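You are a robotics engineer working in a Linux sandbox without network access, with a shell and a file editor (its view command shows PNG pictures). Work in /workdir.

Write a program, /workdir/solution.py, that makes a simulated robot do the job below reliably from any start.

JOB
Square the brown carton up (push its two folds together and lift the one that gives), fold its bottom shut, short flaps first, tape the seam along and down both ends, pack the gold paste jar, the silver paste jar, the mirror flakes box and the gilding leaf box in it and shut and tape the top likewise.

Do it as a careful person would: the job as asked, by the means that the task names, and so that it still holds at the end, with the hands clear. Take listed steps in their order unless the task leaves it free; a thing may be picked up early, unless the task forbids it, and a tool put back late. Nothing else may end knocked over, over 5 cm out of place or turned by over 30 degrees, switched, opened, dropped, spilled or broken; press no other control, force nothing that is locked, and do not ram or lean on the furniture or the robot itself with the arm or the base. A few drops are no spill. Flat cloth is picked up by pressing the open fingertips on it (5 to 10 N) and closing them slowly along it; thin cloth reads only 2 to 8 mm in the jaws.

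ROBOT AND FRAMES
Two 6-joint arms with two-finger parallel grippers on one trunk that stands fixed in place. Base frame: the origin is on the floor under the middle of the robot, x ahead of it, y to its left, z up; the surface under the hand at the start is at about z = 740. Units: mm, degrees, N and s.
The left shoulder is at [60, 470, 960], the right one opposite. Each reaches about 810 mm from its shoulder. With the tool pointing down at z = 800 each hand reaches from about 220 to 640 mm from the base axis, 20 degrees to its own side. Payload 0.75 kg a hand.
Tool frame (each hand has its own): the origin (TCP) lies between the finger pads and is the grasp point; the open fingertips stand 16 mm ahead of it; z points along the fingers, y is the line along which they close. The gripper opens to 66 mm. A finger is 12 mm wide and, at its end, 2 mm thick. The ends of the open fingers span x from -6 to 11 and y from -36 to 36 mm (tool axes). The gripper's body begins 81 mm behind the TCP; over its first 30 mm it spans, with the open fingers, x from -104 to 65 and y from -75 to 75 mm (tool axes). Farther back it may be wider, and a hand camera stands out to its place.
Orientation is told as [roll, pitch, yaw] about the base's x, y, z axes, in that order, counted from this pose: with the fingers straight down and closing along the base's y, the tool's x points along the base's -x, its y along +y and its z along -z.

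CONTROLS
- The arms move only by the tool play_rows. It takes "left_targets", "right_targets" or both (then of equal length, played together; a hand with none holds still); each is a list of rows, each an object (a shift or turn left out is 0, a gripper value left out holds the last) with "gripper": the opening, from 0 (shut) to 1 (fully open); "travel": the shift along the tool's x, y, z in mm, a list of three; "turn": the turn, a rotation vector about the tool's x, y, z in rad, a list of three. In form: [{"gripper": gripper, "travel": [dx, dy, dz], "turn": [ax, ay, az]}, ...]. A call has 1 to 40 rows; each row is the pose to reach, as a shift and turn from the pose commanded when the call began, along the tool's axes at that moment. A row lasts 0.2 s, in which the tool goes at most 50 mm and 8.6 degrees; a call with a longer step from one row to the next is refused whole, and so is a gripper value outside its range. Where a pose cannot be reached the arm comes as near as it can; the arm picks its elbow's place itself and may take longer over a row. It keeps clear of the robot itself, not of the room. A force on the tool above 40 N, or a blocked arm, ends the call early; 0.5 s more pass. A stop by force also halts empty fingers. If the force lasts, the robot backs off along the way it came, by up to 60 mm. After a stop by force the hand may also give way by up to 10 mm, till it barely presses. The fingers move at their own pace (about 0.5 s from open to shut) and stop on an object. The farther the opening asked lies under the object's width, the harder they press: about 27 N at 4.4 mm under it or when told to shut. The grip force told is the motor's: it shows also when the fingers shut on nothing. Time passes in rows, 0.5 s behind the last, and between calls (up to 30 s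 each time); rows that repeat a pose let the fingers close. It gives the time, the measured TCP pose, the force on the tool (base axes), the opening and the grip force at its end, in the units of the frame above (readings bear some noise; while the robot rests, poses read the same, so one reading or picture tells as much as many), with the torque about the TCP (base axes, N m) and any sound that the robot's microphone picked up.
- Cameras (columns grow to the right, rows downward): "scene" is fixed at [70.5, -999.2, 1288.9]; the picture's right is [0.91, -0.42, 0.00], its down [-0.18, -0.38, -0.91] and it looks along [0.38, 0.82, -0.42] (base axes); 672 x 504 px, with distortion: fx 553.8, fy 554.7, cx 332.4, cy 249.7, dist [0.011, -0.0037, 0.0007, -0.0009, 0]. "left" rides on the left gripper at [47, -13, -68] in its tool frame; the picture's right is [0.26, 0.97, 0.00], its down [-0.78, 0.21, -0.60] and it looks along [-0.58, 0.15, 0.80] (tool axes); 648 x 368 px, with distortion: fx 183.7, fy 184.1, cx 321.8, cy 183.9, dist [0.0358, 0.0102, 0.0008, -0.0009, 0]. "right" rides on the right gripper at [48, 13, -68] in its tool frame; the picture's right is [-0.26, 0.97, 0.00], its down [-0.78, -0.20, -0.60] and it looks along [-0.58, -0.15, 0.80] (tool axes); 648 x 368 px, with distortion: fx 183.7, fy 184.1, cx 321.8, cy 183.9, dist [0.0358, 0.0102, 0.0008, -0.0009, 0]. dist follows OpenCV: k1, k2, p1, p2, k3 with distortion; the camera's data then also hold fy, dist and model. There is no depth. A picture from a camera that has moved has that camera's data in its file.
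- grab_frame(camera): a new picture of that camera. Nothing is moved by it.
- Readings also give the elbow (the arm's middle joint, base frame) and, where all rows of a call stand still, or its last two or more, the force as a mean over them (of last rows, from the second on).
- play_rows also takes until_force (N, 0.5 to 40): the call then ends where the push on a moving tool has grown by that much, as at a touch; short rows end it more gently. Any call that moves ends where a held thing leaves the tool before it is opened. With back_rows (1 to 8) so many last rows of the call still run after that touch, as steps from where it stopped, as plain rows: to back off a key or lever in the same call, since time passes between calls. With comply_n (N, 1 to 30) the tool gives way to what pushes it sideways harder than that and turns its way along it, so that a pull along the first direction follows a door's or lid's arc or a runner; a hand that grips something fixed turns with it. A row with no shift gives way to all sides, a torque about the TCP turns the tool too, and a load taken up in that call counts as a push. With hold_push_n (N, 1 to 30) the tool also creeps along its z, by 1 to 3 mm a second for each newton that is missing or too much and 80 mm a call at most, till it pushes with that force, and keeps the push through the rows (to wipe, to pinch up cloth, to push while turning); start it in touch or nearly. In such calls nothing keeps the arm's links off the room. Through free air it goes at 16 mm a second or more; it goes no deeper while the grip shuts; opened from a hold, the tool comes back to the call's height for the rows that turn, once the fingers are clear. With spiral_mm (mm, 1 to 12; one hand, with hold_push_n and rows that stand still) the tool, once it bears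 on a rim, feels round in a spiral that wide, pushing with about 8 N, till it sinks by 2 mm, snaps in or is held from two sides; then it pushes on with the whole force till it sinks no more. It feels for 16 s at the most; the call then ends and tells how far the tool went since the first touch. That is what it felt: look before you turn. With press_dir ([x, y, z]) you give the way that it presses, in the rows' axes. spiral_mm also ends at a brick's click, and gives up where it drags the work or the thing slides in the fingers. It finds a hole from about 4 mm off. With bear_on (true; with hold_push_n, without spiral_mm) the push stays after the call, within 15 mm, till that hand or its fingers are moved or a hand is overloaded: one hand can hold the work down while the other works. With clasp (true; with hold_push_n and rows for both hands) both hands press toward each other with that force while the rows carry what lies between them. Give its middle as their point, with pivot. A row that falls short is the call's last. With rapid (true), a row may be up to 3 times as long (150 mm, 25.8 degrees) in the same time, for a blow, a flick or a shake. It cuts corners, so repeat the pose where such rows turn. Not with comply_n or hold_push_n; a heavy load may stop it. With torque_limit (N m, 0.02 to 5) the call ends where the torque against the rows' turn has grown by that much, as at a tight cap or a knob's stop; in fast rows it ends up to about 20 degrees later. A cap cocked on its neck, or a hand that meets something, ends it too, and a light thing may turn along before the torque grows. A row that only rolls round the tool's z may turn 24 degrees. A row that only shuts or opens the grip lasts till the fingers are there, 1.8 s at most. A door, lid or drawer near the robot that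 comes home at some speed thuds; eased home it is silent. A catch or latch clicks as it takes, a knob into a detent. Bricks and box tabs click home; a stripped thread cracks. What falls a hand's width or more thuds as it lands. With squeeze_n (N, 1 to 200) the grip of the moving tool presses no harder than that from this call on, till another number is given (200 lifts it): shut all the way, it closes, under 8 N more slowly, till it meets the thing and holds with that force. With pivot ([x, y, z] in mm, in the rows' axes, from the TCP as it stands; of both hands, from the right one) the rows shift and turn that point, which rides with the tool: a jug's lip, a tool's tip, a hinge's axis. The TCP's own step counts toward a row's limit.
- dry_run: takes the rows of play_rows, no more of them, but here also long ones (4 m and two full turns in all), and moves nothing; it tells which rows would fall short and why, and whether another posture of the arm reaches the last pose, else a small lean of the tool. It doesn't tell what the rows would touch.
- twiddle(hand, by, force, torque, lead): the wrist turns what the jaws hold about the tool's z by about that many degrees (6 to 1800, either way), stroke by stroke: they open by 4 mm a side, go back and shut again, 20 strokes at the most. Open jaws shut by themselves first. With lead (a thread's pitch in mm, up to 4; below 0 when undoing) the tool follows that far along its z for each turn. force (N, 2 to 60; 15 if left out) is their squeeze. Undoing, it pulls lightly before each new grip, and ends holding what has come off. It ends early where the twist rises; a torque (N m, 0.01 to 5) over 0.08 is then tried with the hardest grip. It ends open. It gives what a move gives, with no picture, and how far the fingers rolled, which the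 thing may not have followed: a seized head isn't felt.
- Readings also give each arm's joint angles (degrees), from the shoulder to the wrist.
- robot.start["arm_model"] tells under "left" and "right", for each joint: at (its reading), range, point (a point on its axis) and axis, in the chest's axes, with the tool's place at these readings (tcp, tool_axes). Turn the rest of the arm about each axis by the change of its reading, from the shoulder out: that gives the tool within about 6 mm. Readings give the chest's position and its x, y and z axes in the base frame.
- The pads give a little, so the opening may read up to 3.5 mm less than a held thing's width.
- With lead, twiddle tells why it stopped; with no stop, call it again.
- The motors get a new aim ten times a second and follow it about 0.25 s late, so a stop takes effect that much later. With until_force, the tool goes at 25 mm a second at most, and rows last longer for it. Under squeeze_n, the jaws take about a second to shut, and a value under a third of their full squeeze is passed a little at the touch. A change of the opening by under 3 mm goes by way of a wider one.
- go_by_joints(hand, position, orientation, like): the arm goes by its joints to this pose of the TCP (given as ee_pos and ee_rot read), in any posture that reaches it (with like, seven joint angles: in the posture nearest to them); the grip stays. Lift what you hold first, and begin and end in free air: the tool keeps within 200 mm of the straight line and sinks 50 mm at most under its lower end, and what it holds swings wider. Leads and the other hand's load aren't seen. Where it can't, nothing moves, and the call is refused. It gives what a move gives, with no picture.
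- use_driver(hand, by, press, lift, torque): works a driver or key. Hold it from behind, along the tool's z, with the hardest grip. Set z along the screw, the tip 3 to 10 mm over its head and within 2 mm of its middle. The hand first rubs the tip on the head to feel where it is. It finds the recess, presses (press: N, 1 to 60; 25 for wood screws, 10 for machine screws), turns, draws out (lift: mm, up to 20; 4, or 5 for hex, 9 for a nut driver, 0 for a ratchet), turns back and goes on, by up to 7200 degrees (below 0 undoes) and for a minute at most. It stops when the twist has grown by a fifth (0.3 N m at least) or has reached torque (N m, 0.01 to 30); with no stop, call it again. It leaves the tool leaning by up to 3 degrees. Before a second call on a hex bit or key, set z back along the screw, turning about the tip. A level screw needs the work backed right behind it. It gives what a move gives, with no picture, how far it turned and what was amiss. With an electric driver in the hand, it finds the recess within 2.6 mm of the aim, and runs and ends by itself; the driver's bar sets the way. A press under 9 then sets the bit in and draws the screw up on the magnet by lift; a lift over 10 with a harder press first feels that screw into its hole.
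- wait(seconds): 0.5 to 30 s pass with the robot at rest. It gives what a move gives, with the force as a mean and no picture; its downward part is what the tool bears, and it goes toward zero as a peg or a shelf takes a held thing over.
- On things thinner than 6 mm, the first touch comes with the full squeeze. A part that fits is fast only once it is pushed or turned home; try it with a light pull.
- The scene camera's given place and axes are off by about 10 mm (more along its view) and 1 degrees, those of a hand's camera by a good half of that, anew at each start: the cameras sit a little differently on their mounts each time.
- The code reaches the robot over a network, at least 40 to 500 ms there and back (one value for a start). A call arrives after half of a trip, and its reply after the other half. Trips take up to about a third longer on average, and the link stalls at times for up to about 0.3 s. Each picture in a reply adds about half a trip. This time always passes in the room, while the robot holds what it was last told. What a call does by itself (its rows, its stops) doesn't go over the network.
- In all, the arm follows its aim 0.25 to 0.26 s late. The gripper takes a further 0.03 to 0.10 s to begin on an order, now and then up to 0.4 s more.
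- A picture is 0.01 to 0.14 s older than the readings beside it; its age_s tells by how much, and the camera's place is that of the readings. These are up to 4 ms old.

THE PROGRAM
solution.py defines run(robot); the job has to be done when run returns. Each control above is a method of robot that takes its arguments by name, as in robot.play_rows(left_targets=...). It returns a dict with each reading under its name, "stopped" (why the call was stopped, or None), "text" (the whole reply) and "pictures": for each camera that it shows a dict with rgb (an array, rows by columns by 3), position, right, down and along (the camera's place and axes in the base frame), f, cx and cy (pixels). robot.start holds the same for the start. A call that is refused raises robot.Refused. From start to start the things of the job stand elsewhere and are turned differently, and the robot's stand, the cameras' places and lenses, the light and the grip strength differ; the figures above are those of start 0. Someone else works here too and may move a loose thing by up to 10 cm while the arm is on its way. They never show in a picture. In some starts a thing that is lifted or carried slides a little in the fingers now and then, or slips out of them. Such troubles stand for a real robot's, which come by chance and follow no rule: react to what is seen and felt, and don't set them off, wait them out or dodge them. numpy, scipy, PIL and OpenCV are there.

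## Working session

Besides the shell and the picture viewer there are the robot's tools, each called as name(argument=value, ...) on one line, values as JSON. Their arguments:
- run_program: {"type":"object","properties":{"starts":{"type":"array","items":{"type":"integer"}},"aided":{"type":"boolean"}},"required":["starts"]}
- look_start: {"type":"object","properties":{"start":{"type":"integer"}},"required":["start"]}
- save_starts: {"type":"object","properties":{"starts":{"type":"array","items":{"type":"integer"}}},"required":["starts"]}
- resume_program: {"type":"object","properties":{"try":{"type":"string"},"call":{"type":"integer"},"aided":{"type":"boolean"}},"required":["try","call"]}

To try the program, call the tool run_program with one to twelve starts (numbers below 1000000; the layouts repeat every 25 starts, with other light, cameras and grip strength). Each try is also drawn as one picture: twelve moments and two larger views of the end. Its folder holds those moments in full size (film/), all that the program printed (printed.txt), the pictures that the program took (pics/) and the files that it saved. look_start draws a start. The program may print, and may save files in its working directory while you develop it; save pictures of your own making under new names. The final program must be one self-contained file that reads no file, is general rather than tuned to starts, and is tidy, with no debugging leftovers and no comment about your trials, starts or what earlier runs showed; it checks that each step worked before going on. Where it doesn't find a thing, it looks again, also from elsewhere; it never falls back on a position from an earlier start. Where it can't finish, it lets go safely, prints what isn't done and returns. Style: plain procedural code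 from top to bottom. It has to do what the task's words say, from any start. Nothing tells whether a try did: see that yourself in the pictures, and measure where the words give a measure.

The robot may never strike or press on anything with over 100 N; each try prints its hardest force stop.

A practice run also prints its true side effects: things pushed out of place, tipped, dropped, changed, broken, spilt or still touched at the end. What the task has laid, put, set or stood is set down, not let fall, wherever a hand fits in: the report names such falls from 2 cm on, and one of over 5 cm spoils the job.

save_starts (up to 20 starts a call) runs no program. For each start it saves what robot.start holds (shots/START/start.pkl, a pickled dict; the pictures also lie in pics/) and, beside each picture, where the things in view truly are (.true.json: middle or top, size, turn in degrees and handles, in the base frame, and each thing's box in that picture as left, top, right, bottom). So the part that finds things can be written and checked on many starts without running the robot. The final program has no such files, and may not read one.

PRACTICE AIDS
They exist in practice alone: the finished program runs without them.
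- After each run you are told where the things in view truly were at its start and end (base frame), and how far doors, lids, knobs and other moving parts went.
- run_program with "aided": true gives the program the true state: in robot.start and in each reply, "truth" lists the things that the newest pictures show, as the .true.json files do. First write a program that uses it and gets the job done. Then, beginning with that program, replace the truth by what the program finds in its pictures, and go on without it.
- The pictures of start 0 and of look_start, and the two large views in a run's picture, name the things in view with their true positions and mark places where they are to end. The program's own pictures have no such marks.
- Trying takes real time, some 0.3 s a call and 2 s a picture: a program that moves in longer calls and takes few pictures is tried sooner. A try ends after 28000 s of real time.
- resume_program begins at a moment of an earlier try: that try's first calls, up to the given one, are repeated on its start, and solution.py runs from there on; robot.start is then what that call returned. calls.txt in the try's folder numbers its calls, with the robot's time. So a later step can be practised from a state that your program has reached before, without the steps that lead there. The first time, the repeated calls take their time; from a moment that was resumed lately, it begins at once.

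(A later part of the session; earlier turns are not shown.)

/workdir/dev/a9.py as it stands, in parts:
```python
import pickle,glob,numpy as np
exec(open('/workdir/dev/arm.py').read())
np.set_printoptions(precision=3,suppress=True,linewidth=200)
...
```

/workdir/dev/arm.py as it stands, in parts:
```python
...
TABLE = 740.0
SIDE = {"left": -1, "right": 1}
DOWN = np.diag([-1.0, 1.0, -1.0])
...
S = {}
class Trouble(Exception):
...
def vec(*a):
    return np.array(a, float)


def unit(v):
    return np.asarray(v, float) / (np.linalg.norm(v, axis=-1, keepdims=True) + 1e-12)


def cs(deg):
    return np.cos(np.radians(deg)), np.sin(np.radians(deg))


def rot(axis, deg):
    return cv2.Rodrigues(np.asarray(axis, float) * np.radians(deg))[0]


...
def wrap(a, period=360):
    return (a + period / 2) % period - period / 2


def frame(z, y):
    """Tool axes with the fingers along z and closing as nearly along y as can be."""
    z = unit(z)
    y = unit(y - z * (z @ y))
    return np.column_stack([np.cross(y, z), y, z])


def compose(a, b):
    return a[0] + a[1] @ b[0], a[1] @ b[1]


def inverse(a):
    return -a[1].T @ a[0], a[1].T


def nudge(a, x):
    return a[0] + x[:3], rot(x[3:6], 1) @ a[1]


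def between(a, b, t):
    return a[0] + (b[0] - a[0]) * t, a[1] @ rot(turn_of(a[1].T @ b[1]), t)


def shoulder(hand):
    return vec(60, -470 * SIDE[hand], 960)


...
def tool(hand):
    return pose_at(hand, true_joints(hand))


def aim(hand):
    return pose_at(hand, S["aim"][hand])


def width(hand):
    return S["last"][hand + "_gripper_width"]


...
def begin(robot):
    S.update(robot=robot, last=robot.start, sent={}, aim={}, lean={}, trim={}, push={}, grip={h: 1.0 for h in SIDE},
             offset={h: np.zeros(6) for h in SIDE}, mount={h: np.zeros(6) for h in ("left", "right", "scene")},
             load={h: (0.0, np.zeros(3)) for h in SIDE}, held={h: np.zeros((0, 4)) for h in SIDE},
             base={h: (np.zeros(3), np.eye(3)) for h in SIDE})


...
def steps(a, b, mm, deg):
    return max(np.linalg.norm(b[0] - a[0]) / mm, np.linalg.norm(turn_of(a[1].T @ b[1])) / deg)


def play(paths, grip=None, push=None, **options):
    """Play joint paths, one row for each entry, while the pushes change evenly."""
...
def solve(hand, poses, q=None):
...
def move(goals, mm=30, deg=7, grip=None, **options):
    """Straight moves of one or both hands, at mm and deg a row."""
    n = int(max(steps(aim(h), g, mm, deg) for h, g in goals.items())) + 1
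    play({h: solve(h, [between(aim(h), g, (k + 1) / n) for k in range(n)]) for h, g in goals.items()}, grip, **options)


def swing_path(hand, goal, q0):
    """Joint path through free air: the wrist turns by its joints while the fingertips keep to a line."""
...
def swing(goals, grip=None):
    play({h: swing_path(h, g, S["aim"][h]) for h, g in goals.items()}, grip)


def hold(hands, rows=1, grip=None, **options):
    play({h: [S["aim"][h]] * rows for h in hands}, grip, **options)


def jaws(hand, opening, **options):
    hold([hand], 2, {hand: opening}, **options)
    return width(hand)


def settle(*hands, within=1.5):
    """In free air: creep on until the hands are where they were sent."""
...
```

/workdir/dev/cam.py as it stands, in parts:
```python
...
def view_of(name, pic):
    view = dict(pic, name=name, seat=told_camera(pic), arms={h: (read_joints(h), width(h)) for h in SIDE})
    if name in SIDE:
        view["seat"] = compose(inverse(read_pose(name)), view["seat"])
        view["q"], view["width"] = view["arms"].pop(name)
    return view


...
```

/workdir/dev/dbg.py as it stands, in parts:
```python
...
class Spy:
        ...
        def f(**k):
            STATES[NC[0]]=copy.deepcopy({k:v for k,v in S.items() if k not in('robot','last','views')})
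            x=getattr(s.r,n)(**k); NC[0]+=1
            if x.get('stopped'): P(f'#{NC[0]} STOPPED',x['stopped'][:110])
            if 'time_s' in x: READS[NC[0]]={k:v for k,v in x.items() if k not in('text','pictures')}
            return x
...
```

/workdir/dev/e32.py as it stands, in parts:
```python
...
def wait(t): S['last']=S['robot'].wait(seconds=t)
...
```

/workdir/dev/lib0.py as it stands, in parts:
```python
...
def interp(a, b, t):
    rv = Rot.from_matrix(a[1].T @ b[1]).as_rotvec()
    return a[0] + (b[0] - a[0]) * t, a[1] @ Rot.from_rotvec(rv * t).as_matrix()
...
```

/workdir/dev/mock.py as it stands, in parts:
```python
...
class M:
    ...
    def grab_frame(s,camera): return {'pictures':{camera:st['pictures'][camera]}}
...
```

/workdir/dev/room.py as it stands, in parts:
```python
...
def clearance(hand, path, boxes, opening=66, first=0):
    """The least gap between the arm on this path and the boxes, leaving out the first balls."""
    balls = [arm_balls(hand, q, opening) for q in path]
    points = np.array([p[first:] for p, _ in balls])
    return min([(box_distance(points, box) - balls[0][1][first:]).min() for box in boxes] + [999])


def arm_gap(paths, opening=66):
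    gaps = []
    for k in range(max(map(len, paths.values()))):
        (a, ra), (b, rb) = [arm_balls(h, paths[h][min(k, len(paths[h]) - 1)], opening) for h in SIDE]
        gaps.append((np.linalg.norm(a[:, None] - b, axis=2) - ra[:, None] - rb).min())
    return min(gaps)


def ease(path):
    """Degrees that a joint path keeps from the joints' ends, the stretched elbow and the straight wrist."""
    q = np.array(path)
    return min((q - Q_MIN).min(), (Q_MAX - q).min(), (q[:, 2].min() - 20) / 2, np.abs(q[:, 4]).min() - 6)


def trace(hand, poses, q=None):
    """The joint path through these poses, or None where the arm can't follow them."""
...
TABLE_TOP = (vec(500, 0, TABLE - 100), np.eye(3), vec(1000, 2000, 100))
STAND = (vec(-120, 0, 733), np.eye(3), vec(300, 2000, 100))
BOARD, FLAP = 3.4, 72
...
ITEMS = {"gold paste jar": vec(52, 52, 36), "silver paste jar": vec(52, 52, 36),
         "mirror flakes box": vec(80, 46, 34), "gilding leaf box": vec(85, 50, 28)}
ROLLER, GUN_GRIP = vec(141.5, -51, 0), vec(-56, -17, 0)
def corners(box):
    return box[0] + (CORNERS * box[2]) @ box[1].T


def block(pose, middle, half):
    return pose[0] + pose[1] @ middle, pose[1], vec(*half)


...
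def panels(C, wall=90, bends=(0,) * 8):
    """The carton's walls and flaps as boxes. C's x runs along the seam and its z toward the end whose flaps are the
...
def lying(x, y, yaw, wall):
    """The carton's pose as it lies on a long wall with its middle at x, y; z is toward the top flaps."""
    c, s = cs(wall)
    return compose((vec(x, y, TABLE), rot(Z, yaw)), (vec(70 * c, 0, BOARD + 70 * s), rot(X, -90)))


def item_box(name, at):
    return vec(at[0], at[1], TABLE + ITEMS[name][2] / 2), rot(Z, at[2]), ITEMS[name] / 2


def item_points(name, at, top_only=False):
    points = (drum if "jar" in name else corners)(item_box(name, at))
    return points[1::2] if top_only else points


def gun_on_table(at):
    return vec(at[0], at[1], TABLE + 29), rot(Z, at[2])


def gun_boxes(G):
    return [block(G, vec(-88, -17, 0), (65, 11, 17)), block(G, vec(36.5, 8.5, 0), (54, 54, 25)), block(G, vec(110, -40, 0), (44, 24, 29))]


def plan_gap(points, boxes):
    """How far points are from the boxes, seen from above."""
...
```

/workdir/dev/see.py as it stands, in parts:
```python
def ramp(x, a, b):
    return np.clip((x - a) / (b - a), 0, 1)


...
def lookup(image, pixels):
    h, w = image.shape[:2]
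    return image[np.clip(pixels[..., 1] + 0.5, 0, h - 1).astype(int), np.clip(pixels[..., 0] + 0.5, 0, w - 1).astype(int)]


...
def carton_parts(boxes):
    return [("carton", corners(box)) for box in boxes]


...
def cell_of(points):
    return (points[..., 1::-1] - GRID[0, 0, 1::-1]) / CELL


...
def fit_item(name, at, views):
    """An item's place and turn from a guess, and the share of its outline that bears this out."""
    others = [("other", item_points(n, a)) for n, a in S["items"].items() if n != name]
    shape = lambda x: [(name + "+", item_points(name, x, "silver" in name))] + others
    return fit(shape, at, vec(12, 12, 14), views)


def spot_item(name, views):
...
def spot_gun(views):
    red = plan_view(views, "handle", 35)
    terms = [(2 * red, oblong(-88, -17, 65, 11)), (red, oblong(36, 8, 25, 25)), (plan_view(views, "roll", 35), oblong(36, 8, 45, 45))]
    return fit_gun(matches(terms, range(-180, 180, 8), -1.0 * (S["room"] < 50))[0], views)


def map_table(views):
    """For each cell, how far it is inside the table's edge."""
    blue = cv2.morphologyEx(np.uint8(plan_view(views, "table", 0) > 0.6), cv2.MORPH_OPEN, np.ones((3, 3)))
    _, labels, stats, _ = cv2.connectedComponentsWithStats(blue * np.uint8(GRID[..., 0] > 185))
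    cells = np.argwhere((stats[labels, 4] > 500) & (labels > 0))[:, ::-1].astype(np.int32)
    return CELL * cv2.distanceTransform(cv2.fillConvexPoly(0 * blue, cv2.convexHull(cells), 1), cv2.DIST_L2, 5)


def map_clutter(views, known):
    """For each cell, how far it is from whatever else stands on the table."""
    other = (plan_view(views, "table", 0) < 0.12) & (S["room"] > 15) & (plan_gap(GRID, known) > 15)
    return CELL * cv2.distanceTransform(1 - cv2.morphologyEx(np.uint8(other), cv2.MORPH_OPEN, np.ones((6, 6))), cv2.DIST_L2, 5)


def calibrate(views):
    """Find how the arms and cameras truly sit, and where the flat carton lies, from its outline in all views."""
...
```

```bash
cd /workdir/dev; cat > go.py <<'E'


BOTH = ("left", "right")
OTHER = {"left": "right", "right": "left"}
WORK = vec(380, -12, -15)
REST = {h: (vec(310, -370 * SIDE[h], 1030), rot(Z, 20 * SIDE[h]) @ DOWN) for h in SIDE}


def tip(p, R, at=(3.5, 0, 16)):
    """The tool's pose that puts the fingertips at p."""
    return p - R @ at, R


def up(pose, z):
    return pose[0] + z * Z, pose[1]


def away(pose, mm):
    return pose[0] + mm * unit(Z - pose[1][:, 2]), pose[1]


def slant(F, a, b, heading):
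    """The tool pointing down, turned by heading and then tipped about F's x and y."""
    return F @ rot(vec(a, b, 0), 1) @ rot(Z, heading) @ DOWN


def bearing(hand, p):
    return np.degrees(np.arctan2(p[1] - shoulder(hand)[1], p[0] - shoulder(hand)[0]))


def stretch(hand, p):
    return np.linalg.norm(p[..., :2] - shoulder(hand)[:2], axis=-1)


def things(but=None):
    gun = gun_boxes(gun_on_table(S["gun"])) if but != "gun" and S["holds"]["right"] != "gun" else []
    return (S["carton"] if but != "carton" else []) + gun + [item_box(n, at) for n, at in S["items"].items() if n != but]


def route(hand, goal, other_q):
    """A joint path to the goal that keeps clear of everything, by way of higher places nearer the shoulder if need be."""
    start, best = aim(hand), (-999, None)
    for k, (rise, pull) in enumerate([(None, 0), (0, 15), (50, 30), (110, 70), (60, 150), (170, 130), (130, 240)]):
        stops = [] if rise is None else [
            (vec(*p[:2], max(start[0][2], goal[0][2]) + rise) - min(pull, stretch(hand, p) - 230) * vec(*cs(bearing(hand, p)), 0), R)
            for p, R in (start, goal)]
        path = [S["aim"][hand]]
        try:
            for stop in stops + [goal]:
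                path += swing_path(hand, stop, path[-1])
        except Trouble:
            continue
        opening = 66 * S["grip"][hand]
        gap = min(clearance(hand, path[1:], things() + [TABLE_TOP, STAND], opening), arm_gap({hand: path, OTHER[hand]: [other_q]}, opening))
        best = max(best, (gap - k / 2, path[1:]), key=lambda b: b[0])
        if gap > 15:
            break
    if best[0] < -8:
        raise Trouble(f"the {hand} hand has no clear way to {np.round(goal[0])}")
    return best[1]


def travel(goals, grip=None):
    """Move through free air, the hands in the order given where they can't go together."""
    ends, paths = dict(S["aim"]), {}
    S["grip"].update(grip or {})
    for hand, goal in goals.items():
        paths[hand] = route(hand, goal, ends[OTHER[hand]])
        ends[hand] = paths[hand][-1]
    if len(paths) == 1 or arm_gap(paths) > 15:
        return play(paths)
    for hand in paths:
        play({hand: paths[hand]})


def look(*names):
    return [view_of(name, S["robot"].grab_frame(camera=name)["pictures"][name]) for name in names]


def gaze(hand, target, far=370, steep=47, aside=0):
    """A pose on the hand's own side from which its camera sees the target over the fingers."""
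    R = rot(Z, bearing(hand, target) + aside) @ rot(Y, steep - 90) @ DOWN
    eye = target - far * R[:, 2]
    return tip(eye, R @ rot(Y, 12), (48, 13 * SIDE[hand], -68))


def look_at(target, steep=47, aside=0):
    """Pictures of a place from the scene camera and from each free hand that can get a view of it."""
    goals = {}
    for hand in BOTH:
        poses = [gaze(hand, target, far, s, aside) for far, s in ((370, steep), (350, 62), (330, 75), (450, 42), (560, 35))]
        for pose in poses * (not S["holds"][hand]):
            path = trace(hand, [pose])
            if path and ease(path) > 6 and stretch(hand, pose[0]) > 260:
                goals[hand] = pose
                break
    travel(goals, {hand: 1 for hand in goals})
    return look(*goals, "scene")


SURVEY = {"left": [(330, 260, 1000, 0, 10, 0), (260, 100, 970, -20, -10, -10), (300, 120, 910, -20, -30, -50),
                   (400, 100, 920, -30, 20, -120), (460, 280, 890, -40, 40, 10), (360, 140, 920, -50, 20, 30),
                   (280, 300, 980, -50, -40, 130), (300, 240, 940, -40, 30, 20)],
          "right": [(380, -180, 1020, 0, 10, 30), (260, -160, 1000, 20, -20, 30), (280, -440, 1020, 10, -40, 60),
                    (400, -460, 940, 40, 10, 60), (330, -450, 1000, 0, 10, -10), (460, -460, 940, 50, -30, -110),
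                    (260, -360, 960, 50, -30, -100), (400, -340, 980, 20, 10, 10)]}


def survey():
    """Look the table over from many sides, calibrate on the flat carton and find everything."""
    views = []
    for order in range(8), range(6, -1, -1):
        for k in order:
            swing({h: (vec(*p[k][:3]) + 25 * (order.step < 0) * Z, slant(np.eye(3), *p[k][3:])) for h, p in SURVEY.items()})
            views += look(*BOTH)
        views += look("scene")
        at, share = calibrate(views)
        if share > 0.6:
            break
    else:
        raise Trouble("I can't make out the flat carton")
    set_carton("lying", np.r_[at, 2.2])
    S["room"] = map_table(views)
    S["gun"] = spot_gun(views)[0]
    for name in sorted(ITEMS, key=lambda n: "silver" in n):
        S["items"][name], share = spot_item(name, views)
        if share < 0.35:
            find_item(name, [])
    S["clutter"] = map_clutter(views, things())


def find(what, at, fit_at, spot, views):
    """Fit a thing where it was; if it isn't there, search the pictures, then pictures from other places."""
    last = vec(*at[:2], TABLE)
    if views:
        at, share = fit_at(at, views)
        if share > 0.45:
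            return at
    for place in [last, last, vec(420, 120, TABLE), vec(520, -100, TABLE), vec(420, -380, TABLE)]:
        views = views[-4:] + look_at(place, 62, 25 * (-1)**len(views))
        at, share = spot(views)
        if share > 0.35:
            return at
    raise Trouble(f"I can't find the {what}")


def find_item(name, views):
    S["items"][name] = find(name, S["items"][name], lambda at, v: fit_item(name, at, v), lambda v: spot_item(name, v), views)


def carton_boxes(stance, x):
    """x holds the carton's place and turn, the angle between its walls and, standing, the bends of the upper flaps."""
    if stance == "lying":
        return panels(lying(*x), x[3])
    high, lower = (116.3, 0) if stance == "on its flaps" else (47.3, 90)
    return panels((vec(x[0], x[1], TABLE + high), rot(Z, x[2])), x[3], [*x[4:]] + [lower] * 4)


def set_carton(stance, x):
    S.update(stance=stance, at=x, carton=carton_boxes(stance, x))


def set_bends(short, long):
    set_carton(S["stance"], np.r_[S["at"][:4], short, short, long, long])


def fit_carton(x, views, wide=1):
    near = [("other", corners(box)) for box in things("carton")]
    sigma = np.r_[7 * wide, 7 * wide, 2.5 * wide**0.7, 3 if x[3] > 10 else 0.5, 7, 7, 7, 7][:len(x)]
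    return fit(lambda v: carton_parts(carton_boxes(S["stance"], v)) + near, x, sigma, views, 5 if wide == 1 else 10)


def find_carton(others=()):
    """Measure the carton from both sides, starting from where it should be or else from the other guesses."""
    for steep, aside in (47, 0), (62, 20), (40, -20):
        views = look_at(np.mean([box[0] for box in S["carton"]], 0), steep, aside)
        fits = []
        for x, wide in [(S["at"], 1), (S["at"], 3)] + [(x, 3) for x in others] + [(S["at"], 8)]:
            fits.append(fit_carton(x, views, wide))
            if fits[-1][1] > 0.7:
                break
        x, share = max(fits, key=lambda f: f[1])
        if share > 0.5:
            return set_carton(S["stance"], x)
    raise Trouble("the carton isn't as it should be")


def approach_carton(goals, grip):
    """Bring the hands up to the carton, and again if it has been moved meanwhile."""
    for _ in range(3):
        travel(goals(), grip)
        x, share = fit_carton(S["at"], look(*BOTH, "scene"))
        if share > 0.4 and np.linalg.norm(x[:2] - S["at"][:2]) < 8:
            return
        before = S["at"]
        find_carton()
        if np.linalg.norm(before[:2] - S["at"][:2]) < 8:
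            return travel(goals(), grip)
    raise Trouble("the carton keeps moving")
E
cat > items.py <<'E'


def zone(at, u0, u1, half):
    return block((vec(at[0], at[1], TABLE), rot(Z, at[2])), (u0 + u1) / 2 * X, ((u1 - u0) / 2, half, 1))


WORK_ZONE = [zone(WORK, -135, 160, 90), zone(WORK, -45, 45, 275)]
OPEN_CARTON = carton_boxes("upright", np.r_[WORK, 90, 0, 0, -55, -55])


def fits_in(hand, pose, boxes, gap=6):
    """Whether the open hand can come down to this pose and leave it again."""
    path = trace(hand, [pose, away(pose, 70)])
    return bool(path) and ease(path) > 2.5 and min(clearance(hand, path, boxes + [STAND]), clearance(hand, path, [TABLE_TOP], first=12)) > gap


def grasp_pose(name, at, heading, lean, side):
    R = rot(Z, heading) @ rot(X, side) @ rot(Y, -lean) @ DOWN
    return tip(vec(at[0], at[1], TABLE + max(ITEMS[name][2] - 16, 4 + 0.58 * abs(side))), R)


def grasps(name, at, boxes, packing):
    """The ways to take hold of an item, best first: hand, heading, lean and sideways lean."""
    ways = []
    for hand in BOTH:
        ahead = bearing(hand, at)
        headings = [(ahead + turn, 0) for turn in range(-75, 76, 25)] if "jar" in name else [
            (at[2] + turn + off, off) for turn in (0, 180) for off in (0, -14, 14)]
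        for heading, off in headings * int(stretch(hand, at) < 780):
            for lean in (10, 18, 28) if packing else (0, 15, 30, 42, 52):
                for side in 0, -10, 10, -19, 19:
                    cost = abs(lean - 15) + 2 * abs(side) + 3 * abs(off) + abs(wrap(heading - ahead)) / 6 + stretch(hand, at) / 10
                    ways += [(cost, hand, heading, lean, side)] * int(abs(wrap(heading - ahead)) < 115)
    return (way[1:] for way in sorted(ways) if fits_in(way[1], grasp_pose(name, at, *way[2:]), boxes))


def take_item(name, plan):
    """Pick an item up. plan gives the grasp, and whatever goes with it, for where the item is."""
    for _ in range(5):
        way, rest = plan()
        hand, before = way[0], S["items"][name]
        travel({OTHER[hand]: REST[OTHER[hand]], hand: away(grasp_pose(name, before, *way[1:]), 65)}, {hand: 1})
        find_item(name, look(hand))
        at = S["items"][name]
        turn = wrap(at[2] - before[2], 180) * ("box" in name)
        pose = grasp_pose(name, at, way[1] + turn, *way[2:])
        if steps(aim(hand), away(pose, 65), 10, 8) < 1 and trace(hand, [pose]):
            break
    else:
        raise Trouble(f"I can't get at the {name}")
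    move({hand: away(pose, 32)}, mm=15)
    settle(hand, within=2.5)
    move({hand: pose}, mm=10)
    if not -9 < jaws(hand, 0) - ITEMS[name][1] < 6:
        jaws(hand, 1)
        raise Trouble(f"I didn't get hold of the {name}")
    S["holds"][hand], S["held"][hand] = name, np.array([(3.5, 0, 16, ITEMS[name][0] / 2 + 2)])
    S["home"] = hand, name, S["items"].pop(name), pose
    move({hand: away(pose, 70)}, mm=20)
    return hand, rest


def let_go(hand, pose):
    """Lower the held item to this pose and open the fingers."""
    name = S["holds"][hand]
    if width(hand) < 25:
        raise Trouble(f"the {name} has slipped from the fingers")
    move({hand: pose}, mm=5)
    jaws(hand, (ITEMS[name][1] + 13) / 66)
    S["holds"][hand], S["held"][hand] = None, np.zeros((0, 4))


def parking(name, now, later):
    """A grasp and a free place to put the item with it: outside the zones needed now and, if it can be, later."""
    at, size, boxes = S["items"][name], np.linalg.norm(ITEMS[name][:2]) / 2 if "box" in name else 28, things(name)
    cells = GRID[::3, ::3]
    free = ((S["room"][::3, ::3] > size + 15) & (S["clutter"][::3, ::3] > size + 40) & (plan_gap(cells, now) > size + 12)
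            & (plan_gap(cells, boxes) > size + 25) & (plan_gap(cells, gun_boxes(gun_on_table(S["gun"]))) > size + 75))
    cost = np.linalg.norm(cells[..., :2] - at[:2], axis=-1) + 2000 * (plan_gap(cells, later) < size + 12)
    found = []
    for hand in BOTH:
        ways = (way for way in grasps(name, at, boxes, False) if way[0] == hand)
        own = cost + 3 * np.maximum(np.abs(stretch(hand, cells) - 450) - 120, 0) + 9999 * (~free | (stretch(hand, cells) > 660))
        for way in islice(ways, 1):
            for k in np.argsort(own, axis=None)[:min((own < 9999).sum(), 150):2]:
                spot = cells.reshape(-1, 3)[k]
                headings = [bearing(hand, spot) + turn for turn in (0, -30, 30, -60, 60)]
                heading = next((a for a in headings if fits_in(hand, grasp_pose(name, spot, a, *way[2:]), boxes, 12)), None)
                if heading is not None and (own.flat[k] > 2000 or fits_in(hand, grasp_pose(name, spot, heading, 18, 0), OPEN_CARTON, 15)):
                    found.append((own.flat[k] + 4 * way[2] + 6 * abs(way[3]), way, vec(*spot[:2], heading)))
                    break
    if not found:
        raise Trouble(f"there is no room to put the {name} aside")
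    return min(found, key=lambda f: f[0])[1:]


def put_aside(name, now, later):
    def plan():
        way, to = parking(name, now, later)
        return way, (to, grasp_pose(name, to, to[2], *way[2:]))
    hand, (to, pose) = take_item(name, plan)
    travel({hand: away(pose, 70)})
    move({hand: away(pose, 18)}, mm=20)
    settle(hand, within=3)
    let_go(hand, pose)
    S["items"][name] = to
    move({hand: away(pose, 65)}, mm=20)
    find_item(name, look(hand))


def in_the_way(zones):
    return [name for name, at in S["items"].items() if plan_gap(np.vstack([item_points(name, at), at]), zones).min() < 4]


def make_room(now, later):
    """Move the items that stand in the zones needed now, those first that can be got at."""
    for _ in range(8):
        names = sorted(in_the_way(now), key=lambda n: min(stretch(h, S["items"][n]) for h in BOTH))
        for name in names:
            try:
                parking(name, now, later)
                break
            except Trouble:
                continue
        if not names:
            return
        put_aside(name, now, later)
    raise Trouble("I can't make room on the table")
E
cat > flat.py <<'E'


def on_flat(at, u, v, z):
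    return vec(at[0], at[1], TABLE) + rot(Z, at[2]) @ vec(u, v, z)


def at_fold(hand, at, u, z):
    """A fingertip set like a chisel against the flat's fold; the right jaws stay a little open to take the fold between them."""
    c, s = cs(55)
    R = rot(Z, at[2]) @ frame(vec(-SIDE[hand] * c, 0, -s), SIDE[hand] * Z)
    return tip(on_flat(at, u, 0, z), R, (3.5, -2 if hand == "left" else 7.2, 16))


def on_arc(at, angle, radius=140):
    return at_fold("right", at, 100 + radius * cs(angle)[0], BOARD + radius * cs(angle)[1])


def stand_up_path(at):
    """Poses of the right hand that pinches the squared carton's upper bottom flap and stands it at the work place."""
    start = compose(lying(*at), (vec(70 * cs(at[3])[0], -73, -102), np.eye(3)))[0]
    end, poses = on_flat(WORK, 0, -71.7, 219), []
    for t in np.linspace(0, 1, 31):
        k = ramp(t, 0.12, 0.88)
        pitch = 12 + 78 * ramp(t, 0.12, 0.7)
        c, s = cs(pitch)
        p = start + (end - start) * k - 40 * np.sin(np.pi * k) * Y
        p[2] = TABLE + np.interp(t, [0, 0.12, 0.88, 1], [-42, 42, 42, 0]) + 219 * s + 146 * c
        poses.append((p, rot(Z, at[2] + (WORK[2] - 180 - at[2]) * k) @ frame(vec(0, c, -s), -vec(0, s, c))))
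    return poses


def squaring_zone(at):
    return [zone(at, -145, 250, 125), zone(at, -240, 380, 42)]


def flat_gap(at):
    """How far the flat carton lying here is from the tape gun and the other things that have to stay put."""
    rim = np.array([on_flat(at, u, v, 0) for u in np.linspace(-100, 241, 9) for v in np.linspace(-117, 117, 7 if u in (-100, 241) else 2)])
    return min(lookup(S["clutter"], cell_of(rim)).min(), plan_gap(rim, gun_boxes(gun_on_table(S["gun"]))).min())


def can_square(at, spare):
    """Whether the flat can be squared and stood up where it lies, with this much to spare."""
    feet = np.array([on_flat(at, u, v, 0) for u in (-115, 255) for v in (-40, 40)])
    if lookup(S["room"], cell_of(feet)).min() < 10 + spare:
        return False
    moves = [("left", [at_fold("left", at, u, z) for u, z in ((-95, 2), (-150, 70), (-220, 170))]),
             ("right", [on_arc(at, a, 150 - a / 14) for a in range(0, 141, 20)]), ("right", stand_up_path(np.r_[at[:3], 87]))]
    for hand, poses in moves:
        path = trace(hand, poses)
        if not path or ease(path) < 4 + spare / 3 or clearance(hand, path[:4], gun_boxes(gun_on_table(S["gun"])) + [STAND], 10) < 10 + spare:
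            return False
    return True


def slide(start, end, lag):
    """The flat's places on its way from start to end, turning about its middle once it has gone a share lag of the way."""
    a, b, turn = on_flat(start, 70, 0, 0), on_flat(end, 70, 0, 0), wrap(end[2] - start[2])
    places = []
    for t in np.linspace(0, 1, 9):
        yaw = start[2] + turn * ramp(t, lag, 1)
        places.append(np.r_[(a + (b - a) * ramp(t, 0, 1 - lag))[:2] - 70 * vec(*cs(yaw)), yaw])
    return places


def plan_slide():
    """The shortest slide to a place where the flat can be squared, past the fewest items."""
    at = S["at"][:3]
    ends = [vec(x, y, yaw) for x in range(370, 480, 20) for y in range(-200, 81, 20) for yaw in (-104, -90, -78)]
    ends.sort(key=lambda e: np.linalg.norm(e[:2] - at[:2]) + 2 * abs(wrap(e[2] - at[2])) + 100 * len(in_the_way(squaring_zone(e))))
    for give in 3, 12, 25:
        for end in (e for e in ends if can_square(e, 15)):
            for lag in 0, 0.4:
                if min(map(flat_gap, slide(at, end, lag))) > min(flat_gap(at), 18) - give:
                    return slide(at, end, lag)
    raise Trouble("there is no room to square the carton")


def pressing(hand, places, u, v):
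    """Poses of the shut fingers that press on this spot of the flat all along its way, or None."""
    points = np.array([on_flat(at, u, v, 9) for at in places])
    lean = np.interp(stretch(hand, points).max(), [300, 520, 600, 700], [0, 15, 20, 46])
    poses = [tip(p, slant(rot(Z, bearing(hand, points[4])), 0, -lean, 0)) for p in points]
    path = trace(hand, [up(poses[0], 60)] + poses + [up(poses[-1], 60)])
    return (poses, path) if path and ease(path) > 3 and lookup(S["room"], cell_of(points)).min() > 20 else None


def slide_flat(places):
    """Slide the flat with both hands pressed on it; where the left can't reach it, the right pushes it over first."""
    spots = [(u, v) for u in (-70, -20, 20, 70, 120, 170, 210) for v in (-85, 0, 85)]
    ways = {h: {s: way for s in spots for way in [pressing(h, places, *s)] if way} for h in BOTH}
    pairs = [(min(ease(a[1]), ease(b[1]), 15) + min(np.hypot(i[0] - j[0], i[1] - j[1]), 240) / 15 - abs(i[1] + j[1]) / 40, a, b)
             for i, a in ways["left"].items() for j, b in ways["right"].items() if np.hypot(i[0] - j[0], i[1] - j[1]) > 140]
    pairs.sort(key=lambda pair: -pair[0])
    poses = next(({"left": a[0], "right": b[0]} for _, a, b in pairs if arm_gap({"left": a[1], "right": b[1]}, 0) > 20), None)
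    if not poses:
        shift = on_flat(places[-1], 70, 0, 0) - on_flat(places[0], 70, 0, 0)
        places = [places[0] + shift * t for t in np.linspace(0, 1, 9)]
        way = pressing("right", places, 98, 0)
        if not way:
            raise Trouble("I can't reach the flat carton")
        poses = {"right": way[0]}
    make_room([zone(at, -110, 250, 125) for at in places], squaring_zone(places[-1]) + WORK_ZONE)
    before = S["at"]
    approach_carton(lambda: {**REST, **{h: up(p[0], 60) for h, p in poses.items()}}, {h: 0 for h in poses})
    if np.linalg.norm(S["at"][:2] - before[:2]) > 8:
        return
    move({h: up(p[0], 10) for h, p in poses.items()}, mm=15)
    move({h: p[0] for h, p in poses.items()}, mm=3, push={h: -8 * Z for h in poses})
    n = int(max(steps(a, b, 10, 4) for p in poses.values() for a, b in zip(p, p[1:]))) + 1
    play({h: solve(h, [between(a, b, (i + 1) / n) for a, b in zip(p, p[1:]) for i in range(n)]) for h, p in poses.items()})
    set_carton("lying", np.r_[places[-1], 2.2])
    move({h: up(p[-1], 15) for h, p in poses.items()}, mm=6, push={h: 0 * Z for h in poses})
    move({h: up(p[-1], 60) for h, p in poses.items()})


def raise_fold():
    """Push the two folds together, lift the right one over in an arc until the creases give, and ease it back."""
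    approach_carton(lambda: {"left": at_fold("left", S["at"], -112, 70), "right": at_fold("right", S["at"], 254, 70)},
                    {"left": 0, "right": 0.16})
    at = S["at"]
    u = rot(Z, at[2])[:, 0]

    def tips(left, right):
        return {"left": at_fold("left", at, *left), "right": at_fold("right", at, *right)}

    def arc(a, b, push):
        play({"right": solve("right", [on_arc(at, t) for t in np.linspace(a, b, abs(b - a) // 3 + 2)[1:]]), "left": [S["aim"]["left"]]}, push=push)
    move(tips((-108, 8), (248, 14)), mm=12)
    settle(*BOTH)
    move(tips((-107, 2), (247, 8)), mm=2, push={h: -3 * Z for h in BOTH})
    move(tips((-100, 2), (240, 8)), mm=2, push={"left": 10 * u - 3 * Z, "right": -10 * u - 2 * Z})
    for force, z in (18, 9), (24, 22):
        move(tips((-100, 2), (240, z)), mm=1.5, push={"left": force * u - 3 * Z, "right": -force * u})
    for a, b, force in (8, 20, 18), (20, 70, 12):
        across = force * unit(on_flat(at, -100, 0, 3) - on_arc(at, b)[0])
        arc(a, b, {"right": across, "left": -(across @ u) * u - 3 * Z})
    arc(70, 80, {"right": -4 * u - 10 * Z, "left": 0 * Z})
    move({"left": at_fold("left", at, -150, 70)})
    move({"left": at_fold("left", at, -220, 170)})
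    arc(80, 110, {"right": -9 * Z})
    arc(110, 136, {"right": u - 8 * Z})
    hold(["right"], 10)
    arc(136, 100, {"right": -6 * Z})
    arc(100, 70, {"right": 0 * Z})
    set_carton("lying", np.r_[at[:3], 87])
    move({"right": on_arc(at, 65, 190)})


def square_up():
    for k in range(7):
        if k or S["unsure"]:
            find_carton([np.r_[S["at"][:3], wall] for wall in (2.2, 87, 65, 35)])
        if abs(S["at"][3] - 90) < 12:
            return
        if not can_square(S["at"], 0):
            slide_flat(plan_slide())
        else:
            make_room(squaring_zone(S["at"]), WORK_ZONE)
            raise_fold()
    raise Trouble("the carton won't stay square")


def stand_up():
    make_room(WORK_ZONE[:1], WORK_ZONE)
    v = lambda: rot(Z, S["at"][2])[:, 1]
    before = lambda: nudge(stand_up_path(S["at"])[0], np.r_[-45 * v(), 0, 0, 0])
    approach_carton(lambda: {"left": REST["left"], "right": up(before(), 50)}, {"right": 0.7})
    poses = stand_up_path(S["at"])
    move({"right": before()}, mm=20)
    move({"right": poses[0]}, mm=10)
    if not 1 < jaws("right", 0) < 9:
        jaws("right", 0.7)
        move({"right": before()})
        raise Trouble("I didn't get hold of the carton's flap")
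    play({"right": solve("right", [between(a, b, t) for a, b in zip(poses, poses[1:]) for t in (0.5, 1)])})
    jaws("right", 0.7)
    set_carton("on its flaps", np.r_[WORK, S["at"][3], 0, 0, 0, 0])
    move({"right": up(poses[-1], 60)})
    find_carton()
E
cat > box.py <<'E'


FINGERS = np.array([(x * (5.5 + 22.5 * t) - 3.5 * t, y * (2 + 26 * t), -61 * t) for t in np.linspace(0, 1, 31) for x in (-1, 1) for y in (-1, 1)])


def rim(at=None):
    """The middle of the standing carton's upper rim, and its axes: x along the seam, away from the robot."""
    at = S["at"] if at is None else at
    return vec(at[0], at[1], TABLE + (161.8 if S["stance"] == "on its flaps" else 92.8)), rot(Z, at[2])


def on_flap(hinge, out, R, angle, radius, gap):
    """Shut fingers on the outside of a flap that is bent by angle, and the push that it takes there; in the rim's axes."""
    c, s = cs(angle)
    along, normal, points = Z * c - out * s, out * c + Z * s, FINGERS @ R.T
    lift = 1 + gap - (points @ normal)[points @ along + radius <= FLAP].min()
    return tip(hinge + radius * along + lift * normal, R), -normal * ramp(angle, 10, 90)


def short_flap(hand, angle, gap=0):
    tilt = (2, np.interp(angle, [0, 90, 130], [-38, -30, -21]), 50) if hand == "left" else (26, -8, 67)
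    return on_flap(vec(101.7 * SIDE[hand], 13 if hand == "left" else 42, -3.9), SIDE[hand] * X, slant(np.eye(3), *tilt), angle, 38 + gap, gap)


def long_flap(hand, angle, gap=0):
    u = np.interp(angle, [55, 70], [35, 20]) if hand == "right" else -20
    return on_flap(vec(u, -71.7 * SIDE[hand], 0), -SIDE[hand] * Y, slant(np.eye(3), 45 * SIDE[hand], -10, 90 * SIDE[hand]),
                   angle, np.interp(angle, [-40, -15, 55], [50, 62, 48]), gap)


def at_flaps(flap, hands, angle, gap=0, lift=0):
    return {h: up(compose(rim(), flap(h, angle, gap)[0]), lift) for h in hands}


def fold(flap, hands, a, b, force=0, step=7):
    angles = np.linspace(a, b, abs(b - a) // step + 2)[1:]
    play({h: solve(h, [compose(rim(), flap(h, angle)[0]) for angle in angles]) for h in hands},
         push={h: force * rim()[1] @ flap(h, b)[1] for h in hands})


def pause(seconds):
    S["last"] = S["robot"].wait(seconds=seconds)


def lift_off(hands, mm):
    move({h: up(aim(h), mm) for h in hands}, push={h: 0 * Z for h in hands})


def shut_flaps():
    """Crease the short flaps, hold them down while the first long flap folds over them, then fold the second."""
    shut = {h: 0 for h in BOTH}
    if S["at"][6:].min() < -25:
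        angle = int(S["at"][6:].min())
        beside = lambda z: {h: nudge(p, np.r_[-45 * SIDE[h] * rim()[1][:, 1], 0, 0, 0]) for h, p in at_flaps(long_flap, BOTH, angle, 0, z).items()}
        approach_carton(lambda: beside(70), shut)
        move(beside(0))
        move(at_flaps(long_flap, BOTH, angle), mm=8)
        fold(long_flap, BOTH, angle, 15)
        fold(long_flap, BOTH, 15, -30, 0, 12)
        lift_off(BOTH, 70)
        set_bends(0, -6)
        find_carton()
    deep = 140 if S["stance"] == "on its flaps" else 130
    approach_carton(lambda: at_flaps(short_flap, BOTH, -8, 8, 50), shut)
    move(at_flaps(short_flap, BOTH, -8, 4), mm=15)
    fold(short_flap, BOTH, -8, 80, 4)
    fold(short_flap, BOTH, 80, deep, 6)
    pause(3)
    fold(short_flap, BOTH, deep, 55, 0, 12)
    lift_off(BOTH, 65)
    set_bends(75, S["at"][6:].mean())
    find_carton()

    def holder(z):
        return {"left": compose(rim(), tip(vec(0, 25, z - 3.9), slant(np.eye(3), -8, 0, 90)))}
    travel({**at_flaps(long_flap, ["right"], -25, 10, 50), **holder(95)}, {"left": 1, "right": 0})
    move({**at_flaps(long_flap, ["right"], -25, 6), **holder(40)}, mm=20)
    settle("left")
    move(holder(-15), mm=5, push={"left": -3 * Z})
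    fold(long_flap, ["right"], -25, 62, 5)
    move(holder(30), mm=12, push={"left": 0 * Z})
    move(holder(95))
    fold(long_flap, ["right"], 62, 70, 5)
    set_carton(S["stance"], np.r_[S["at"][:4], 88, 88, 70, S["at"][7]])
    travel(at_flaps(long_flap, ["left"], -25, 16, 50), shut)
    move(at_flaps(long_flap, ["left"], -25, 12))
    fold(long_flap, ["left"], -25, 70, 4)
    fold(long_flap, BOTH, 70, 90, 11, 4)
    pause(5)
    proud = max(tool(h)[0][2] - aim(h)[0][2] for h in BOTH)
    fold(long_flap, BOTH, 90, 25, 0, 10)
    lift_off(BOTH, 50)
    set_bends(88, 45)
    find_carton()
    if proud > 10 or S["at"][6:].min() < 30:
        raise Trouble("the flaps didn't fold down")


GUN_HOLD = tip(GUN_GRIP - 24 * Z, frame(vec(cs(39)[1], 0, -cs(39)[0]), -Y))
GUN_SAG = compose((GUN_GRIP - 24 * Z, rot(Y, 8)), (24 * Z - GUN_GRIP, np.eye(3)))


def take_gun():
    for _ in range(4):
        before = S["gun"]
        travel({"right": up(compose(gun_on_table(before), GUN_HOLD), 75)}, {"right": 0.8})
        S["gun"] = find("tape gun", before, fit_gun, spot_gun, look("right"))
        pose = compose(gun_on_table(S["gun"]), GUN_HOLD)
        if steps(aim("right"), up(pose, 75), 10, 6) < 1:
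            break
    else:
        raise Trouble("I can't get at the tape gun")
    move({"right": up(pose, 48)})
    settle("right", within=3)
    move({"right": up(pose, 10)}, mm=15)
    settle("right")
    move({"right": pose}, mm=4)
    settle("right")
    if not 17 < jaws("right", 0) < 27:
        jaws("right", 0.8)
        raise Trouble("I didn't get hold of the tape gun")
    G = S["gun in hand"] = compose(inverse(GUN_HOLD), GUN_SAG)
    S["load"]["right"] = 0.45, G[0] + 20 * G[1][:, 0]
    S["holds"]["right"], S["home"] = "gun", ("right", "gun", S["gun"], pose)
    S["held"]["right"] = np.array([np.r_[G[0] + G[1] @ vec(x, y, 0), r] for x, y, r in ((-135, -17, 22), (36, 8, 58), (125, -40, 36))])
    move({"right": up(pose, 30)}, mm=6)
    move({"right": up(pose, 130)})


def put_gun_back():
    pose = S["home"][3]
    travel({"right": nudge(pose, vec(-50, 0, 160, 0, 0, 0))})
    move({"right": up(pose, 110)})
    move({"right": up(pose, 40)})
    S["load"]["right"] = 0.2, S["load"]["right"][1]
    move({"right": pose}, mm=5)
    S["load"]["right"], S["holds"]["right"], S["held"]["right"] = (0.0, np.zeros(3)), None, np.zeros((0, 4))
    jaws("right", 0.8)
    move({"right": up(pose, 100)})


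def roller_at(x, z, pitch, slack=0):
    """The right hand's goal that puts the gun's roller at x along the seam and z over it. pitch is the gun's, and slack
    is how far it has turned in the fingers under the push."""
    c, s = cs(pitch)
    R = np.column_stack([vec(-c, 0, s), vec(-s, 0, -c), -Y])
    turned = compose(S["gun in hand"], (GUN_GRIP - rot(Z, slack) @ GUN_GRIP, rot(Z, slack)))
    return {"right": compose(rim(), compose((vec(x, 0, z + BOARD) - R @ ROLLER, R), inverse(turned)))}


def heard(sound):
    return sound in str(S["last"].get("heard"))


def tape_seam():
    """The left hand holds the flaps down while the gun rolls up the far end, along the seam and down the near end, and cuts."""
    def across(z):
        return {"left": compose(rim(), tip(vec(-30, 0, z + BOARD), frame(vec(cs(50)[1], 0, -cs(50)[0]), Y), (9, 0, 16)))}

    def beside(u, z):
        return {"left": tip(rim()[0] + rim()[1] @ vec(u, 58, z + BOARD), frame(vec(0, -cs(62)[1], -cs(62)[0]), X), (9, 0, 16))}
    take_gun()
    move({"right": nudge(aim("right"), vec(-50, 0, 30, 0, 0, 0))})
    approach_carton(lambda: {**across(85), **roller_at(170, 30, -100)}, {"left": 1})
    ahead = rim()[1][:, 0]
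    settle("left")
    move(across(2), mm=6, push={"left": -8 * Z})
    move(across(-1), mm=1, push={"left": -16 * Z})
    move(roller_at(150, -52, -100), mm=20)
    move(roller_at(125, -52, -100), mm=10)
    settle("right")
    for x, force in (94, 7), (88, 9), (80, 11):
        move(roller_at(x, -52, -100), mm=3, push={"right": -force * ahead})
        move(roller_at(x, -25, -100), mm=3)
        if heard("rip"):
            break
    else:
        raise Trouble("the tape didn't stick")
    move(roller_at(x, -3, -100), mm=3)
    move(roller_at(109, 10, -100), mm=2, push={"right": -ahead - 2 * Z})
    move(roller_at(98, 12, -100), mm=2, push={"right": -6 * Z})
    move(roller_at(41, 11, -106, 6), mm=5, push={"right": -8 * Z})
    move(across(40), mm=10, push={"left": 0 * Z})
    move(beside(-30, 75), grip={"left": 0})
    move(beside(0, 35))
    move(beside(0, -1), mm=4, push={"left": -16 * Z})
    move(roller_at(-85, 11, -106, 6), mm=6)
    move(roller_at(-98, 11, -140, 6), mm=10, deg=3)
    move(roller_at(-100, 12, -140, -6), mm=5, deg=2, push={"right": 0 * Z})
    for x, z, pitch in (-122, 8, -140), (-127, -5, -141), (-122, -16, -143):
        move(roller_at(x, z, pitch, -3), mm=4)
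    move(roller_at(-113, -24, -143, -6), mm=3, push={"right": 5 * ahead})
    move(roller_at(-113, -45, -143, -6), mm=4)
    for pitch in -135, -128, -120, -112, -104:
        move(roller_at(-114 - 0.3 * max(0, pitch + 132), -41, pitch, -6), mm=10, deg=3)
        if heard("snap"):
            break
    else:
        raise Trouble("the tape wasn't cut")
    move(roller_at(-145, -41, -125, -3), mm=8, push={"right": 0 * Z})
    move(roller_at(-140, 60, -100))
    set_bends(90, 90)
    lift_off(["left"], 60)
    put_gun_back()
    find_carton()
    if S["at"][6:].min() < 72:
        raise Trouble("the tape doesn't hold the flaps")


def turn_over():
    """Clasp the long walls between the open hands and turn the carton end over end onto its taped bottom."""
    def clasp(angle, way, gap=0, lift=0):
        at = S["at"][:3] + (WORK - S["at"][:3]) * ramp(angle, 0, 120)
        F, T = rot(Z, at[2]), rot(Y, way * angle)
        low = min((T @ vec(x, 0, z))[2] for x in (-104, 104) for z in (-110, 55.3))
        c, s = cs(np.interp(angle, [0, 180], [22, -32]))
        return {h: compose((vec(at[0], at[1], TABLE - low + lift), F),
                           tip(-SIDE[h] * (73.4 + gap + 5.5 * abs(s)) * Y, T @ frame(vec(0, SIDE[h] * c, -s), -SIDE[h] * X))) for h in BOTH}

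    def easy(way):
        return min(ease(q) if q else -99 for q in (trace(h, [clasp(a, way, 0, 14)[h] for a in angles]) for h in BOTH))
    make_room(WORK_ZONE + [zone(S["at"], -135, 160, 90)], [])
    angles = range(0, 181, 4)
    way = max((1, -1), key=easy)
    approach_carton(lambda: clasp(0, way, 40, 40), {h: 1 for h in BOTH})
    move(clasp(0, way, 10))
    settle(*BOTH)
    move(clasp(0, way), mm=3)
    hold(BOTH, 3, push={h: 12 * SIDE[h] * rim()[1][:, 1] for h in BOTH})
    move(clasp(0, way, 0, 14), mm=5)
    play({h: solve(h, [clasp(a, way, 0, 14)[h] for a in angles]) for h in BOTH}, push={h: 12 * SIDE[h] * rim(WORK)[1][:, 1] for h in BOTH})
    move(clasp(180, way), mm=3)
    move(clasp(180, way, 20), mm=5, push={h: 0 * Z for h in BOTH})
    move(clasp(180, way, 60, 130))
    set_carton("upright", np.r_[WORK, 90, 0, 0, 0, 0])
    find_carton()


def splay():
    """Bend the long top flaps outward, so that the hands get in."""
    def flaps(angle, lift=0):
        c, s = cs(angle)
        return {h: compose(rim(), tip(vec(0, -SIDE[h] * (70 + 48 * s), 48 * c + lift), slant(np.eye(3), 15 * SIDE[h], 0, 0), (3.5, 33 * SIDE[h], 16)))
                for h in BOTH}
    approach_carton(lambda: flaps(-25, 60), {h: 1 for h in BOTH})
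    move(flaps(-25), mm=15)
    play({h: solve(h, [flaps(a)[h] for a in range(-19, 101, 7)]) for h in BOTH})
    pause(2)
    play({h: solve(h, [flaps(a)[h] for a in range(88, 39, -12)]) for h in BOTH})
    lift_off(BOTH, 90)
    set_bends(0, -54)
    find_carton()
    if S["at"][6:].max() > -35:
        raise Trouble("the top flaps don't stay open")


def pack(name):
    """Set an item in the middle of the carton and push it to its end: the jars side by side at the near end, the boxes beyond."""
    def plan():
        for _ in range(2):
            way = next(grasps(name, S["items"][name], things(name), True), None)
            if way:
                return way, None
            put_aside(name, WORK_ZONE[:1], [])
        raise Trouble(f"I can't get at the {name}")

    def inside(u, z):
        return {hand: compose((rim()[0] * (1, 1, 0), rim()[1]), tip(vec(u, w * (z < 100), TABLE + ITEMS[name][2] - 9 + z),
                                                                    slant(np.eye(3), SIDE[hand] * (lean if z < 100 else 18), 0, 90 * SIDE[hand])))}
    hand, _ = take_item(name, plan)
    end = -1 if "jar" in name else int(name != list(ITEMS)[-1])
    if "box" in name:
        w, lean = 15 * SIDE[hand], 14
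    else:
        w, lean = (-22 * SIDE[hand], 0) if S["jar side"] == SIDE[hand] else (36 * SIDE[hand], 18)
    travel(inside(0, 165))
    settle(hand)
    move(inside(0, 25), mm=20)
    settle(hand)
    move(inside(19 * end, 22), mm=8)
    let_go(hand, inside(19 * end, 0)[hand])
    if "jar" in name:
        S["jar side"] = np.sign(w)
    if end:
        move(inside(19 * end, 28), mm=12)
        move(inside(-18 * end, 28), mm=15, grip={hand: 0})
        move(inside(-18 * end, 0), mm=12)
        move(inside(18 * end, 0), mm=6)
        move(inside(3 * end, 0))
        for opening in 0.6, 0.8, 1, 0.5:
            jaws(hand, opening)
    move(inside(0, 30))
    move(inside(0, 165))
    find_carton()


STEPS = [("look the table over", survey), ("square the carton up", square_up), ("stand it bottom up", stand_up),
         ("fold the bottom shut", shut_flaps), ("tape the bottom", tape_seam), ("turn it over", turn_over), ("open the top", splay),
         *[("pack the " + name, partial(pack, name)) for name in ITEMS], ("fold the top shut", shut_flaps), ("tape the top", tape_seam)]
E
sed -i '1i from functools import partial\nfrom itertools import islice\n' arm.py
python3 - <<'E'
s=open('/workdir/dev/arm.py').read()
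s=s.replace('''base={h: (np.zeros(3), np.eye(3)) for h in SIDE})''','''base={h: (np.zeros(3), np.eye(3)) for h in SIDE}, holds={h: None for h in SIDE}, items={}, unsure=False)
    S["jar side"] = 0''')
open('/workdir/dev/arm.py','w').write(s)
E
```

```text
(no output)
```

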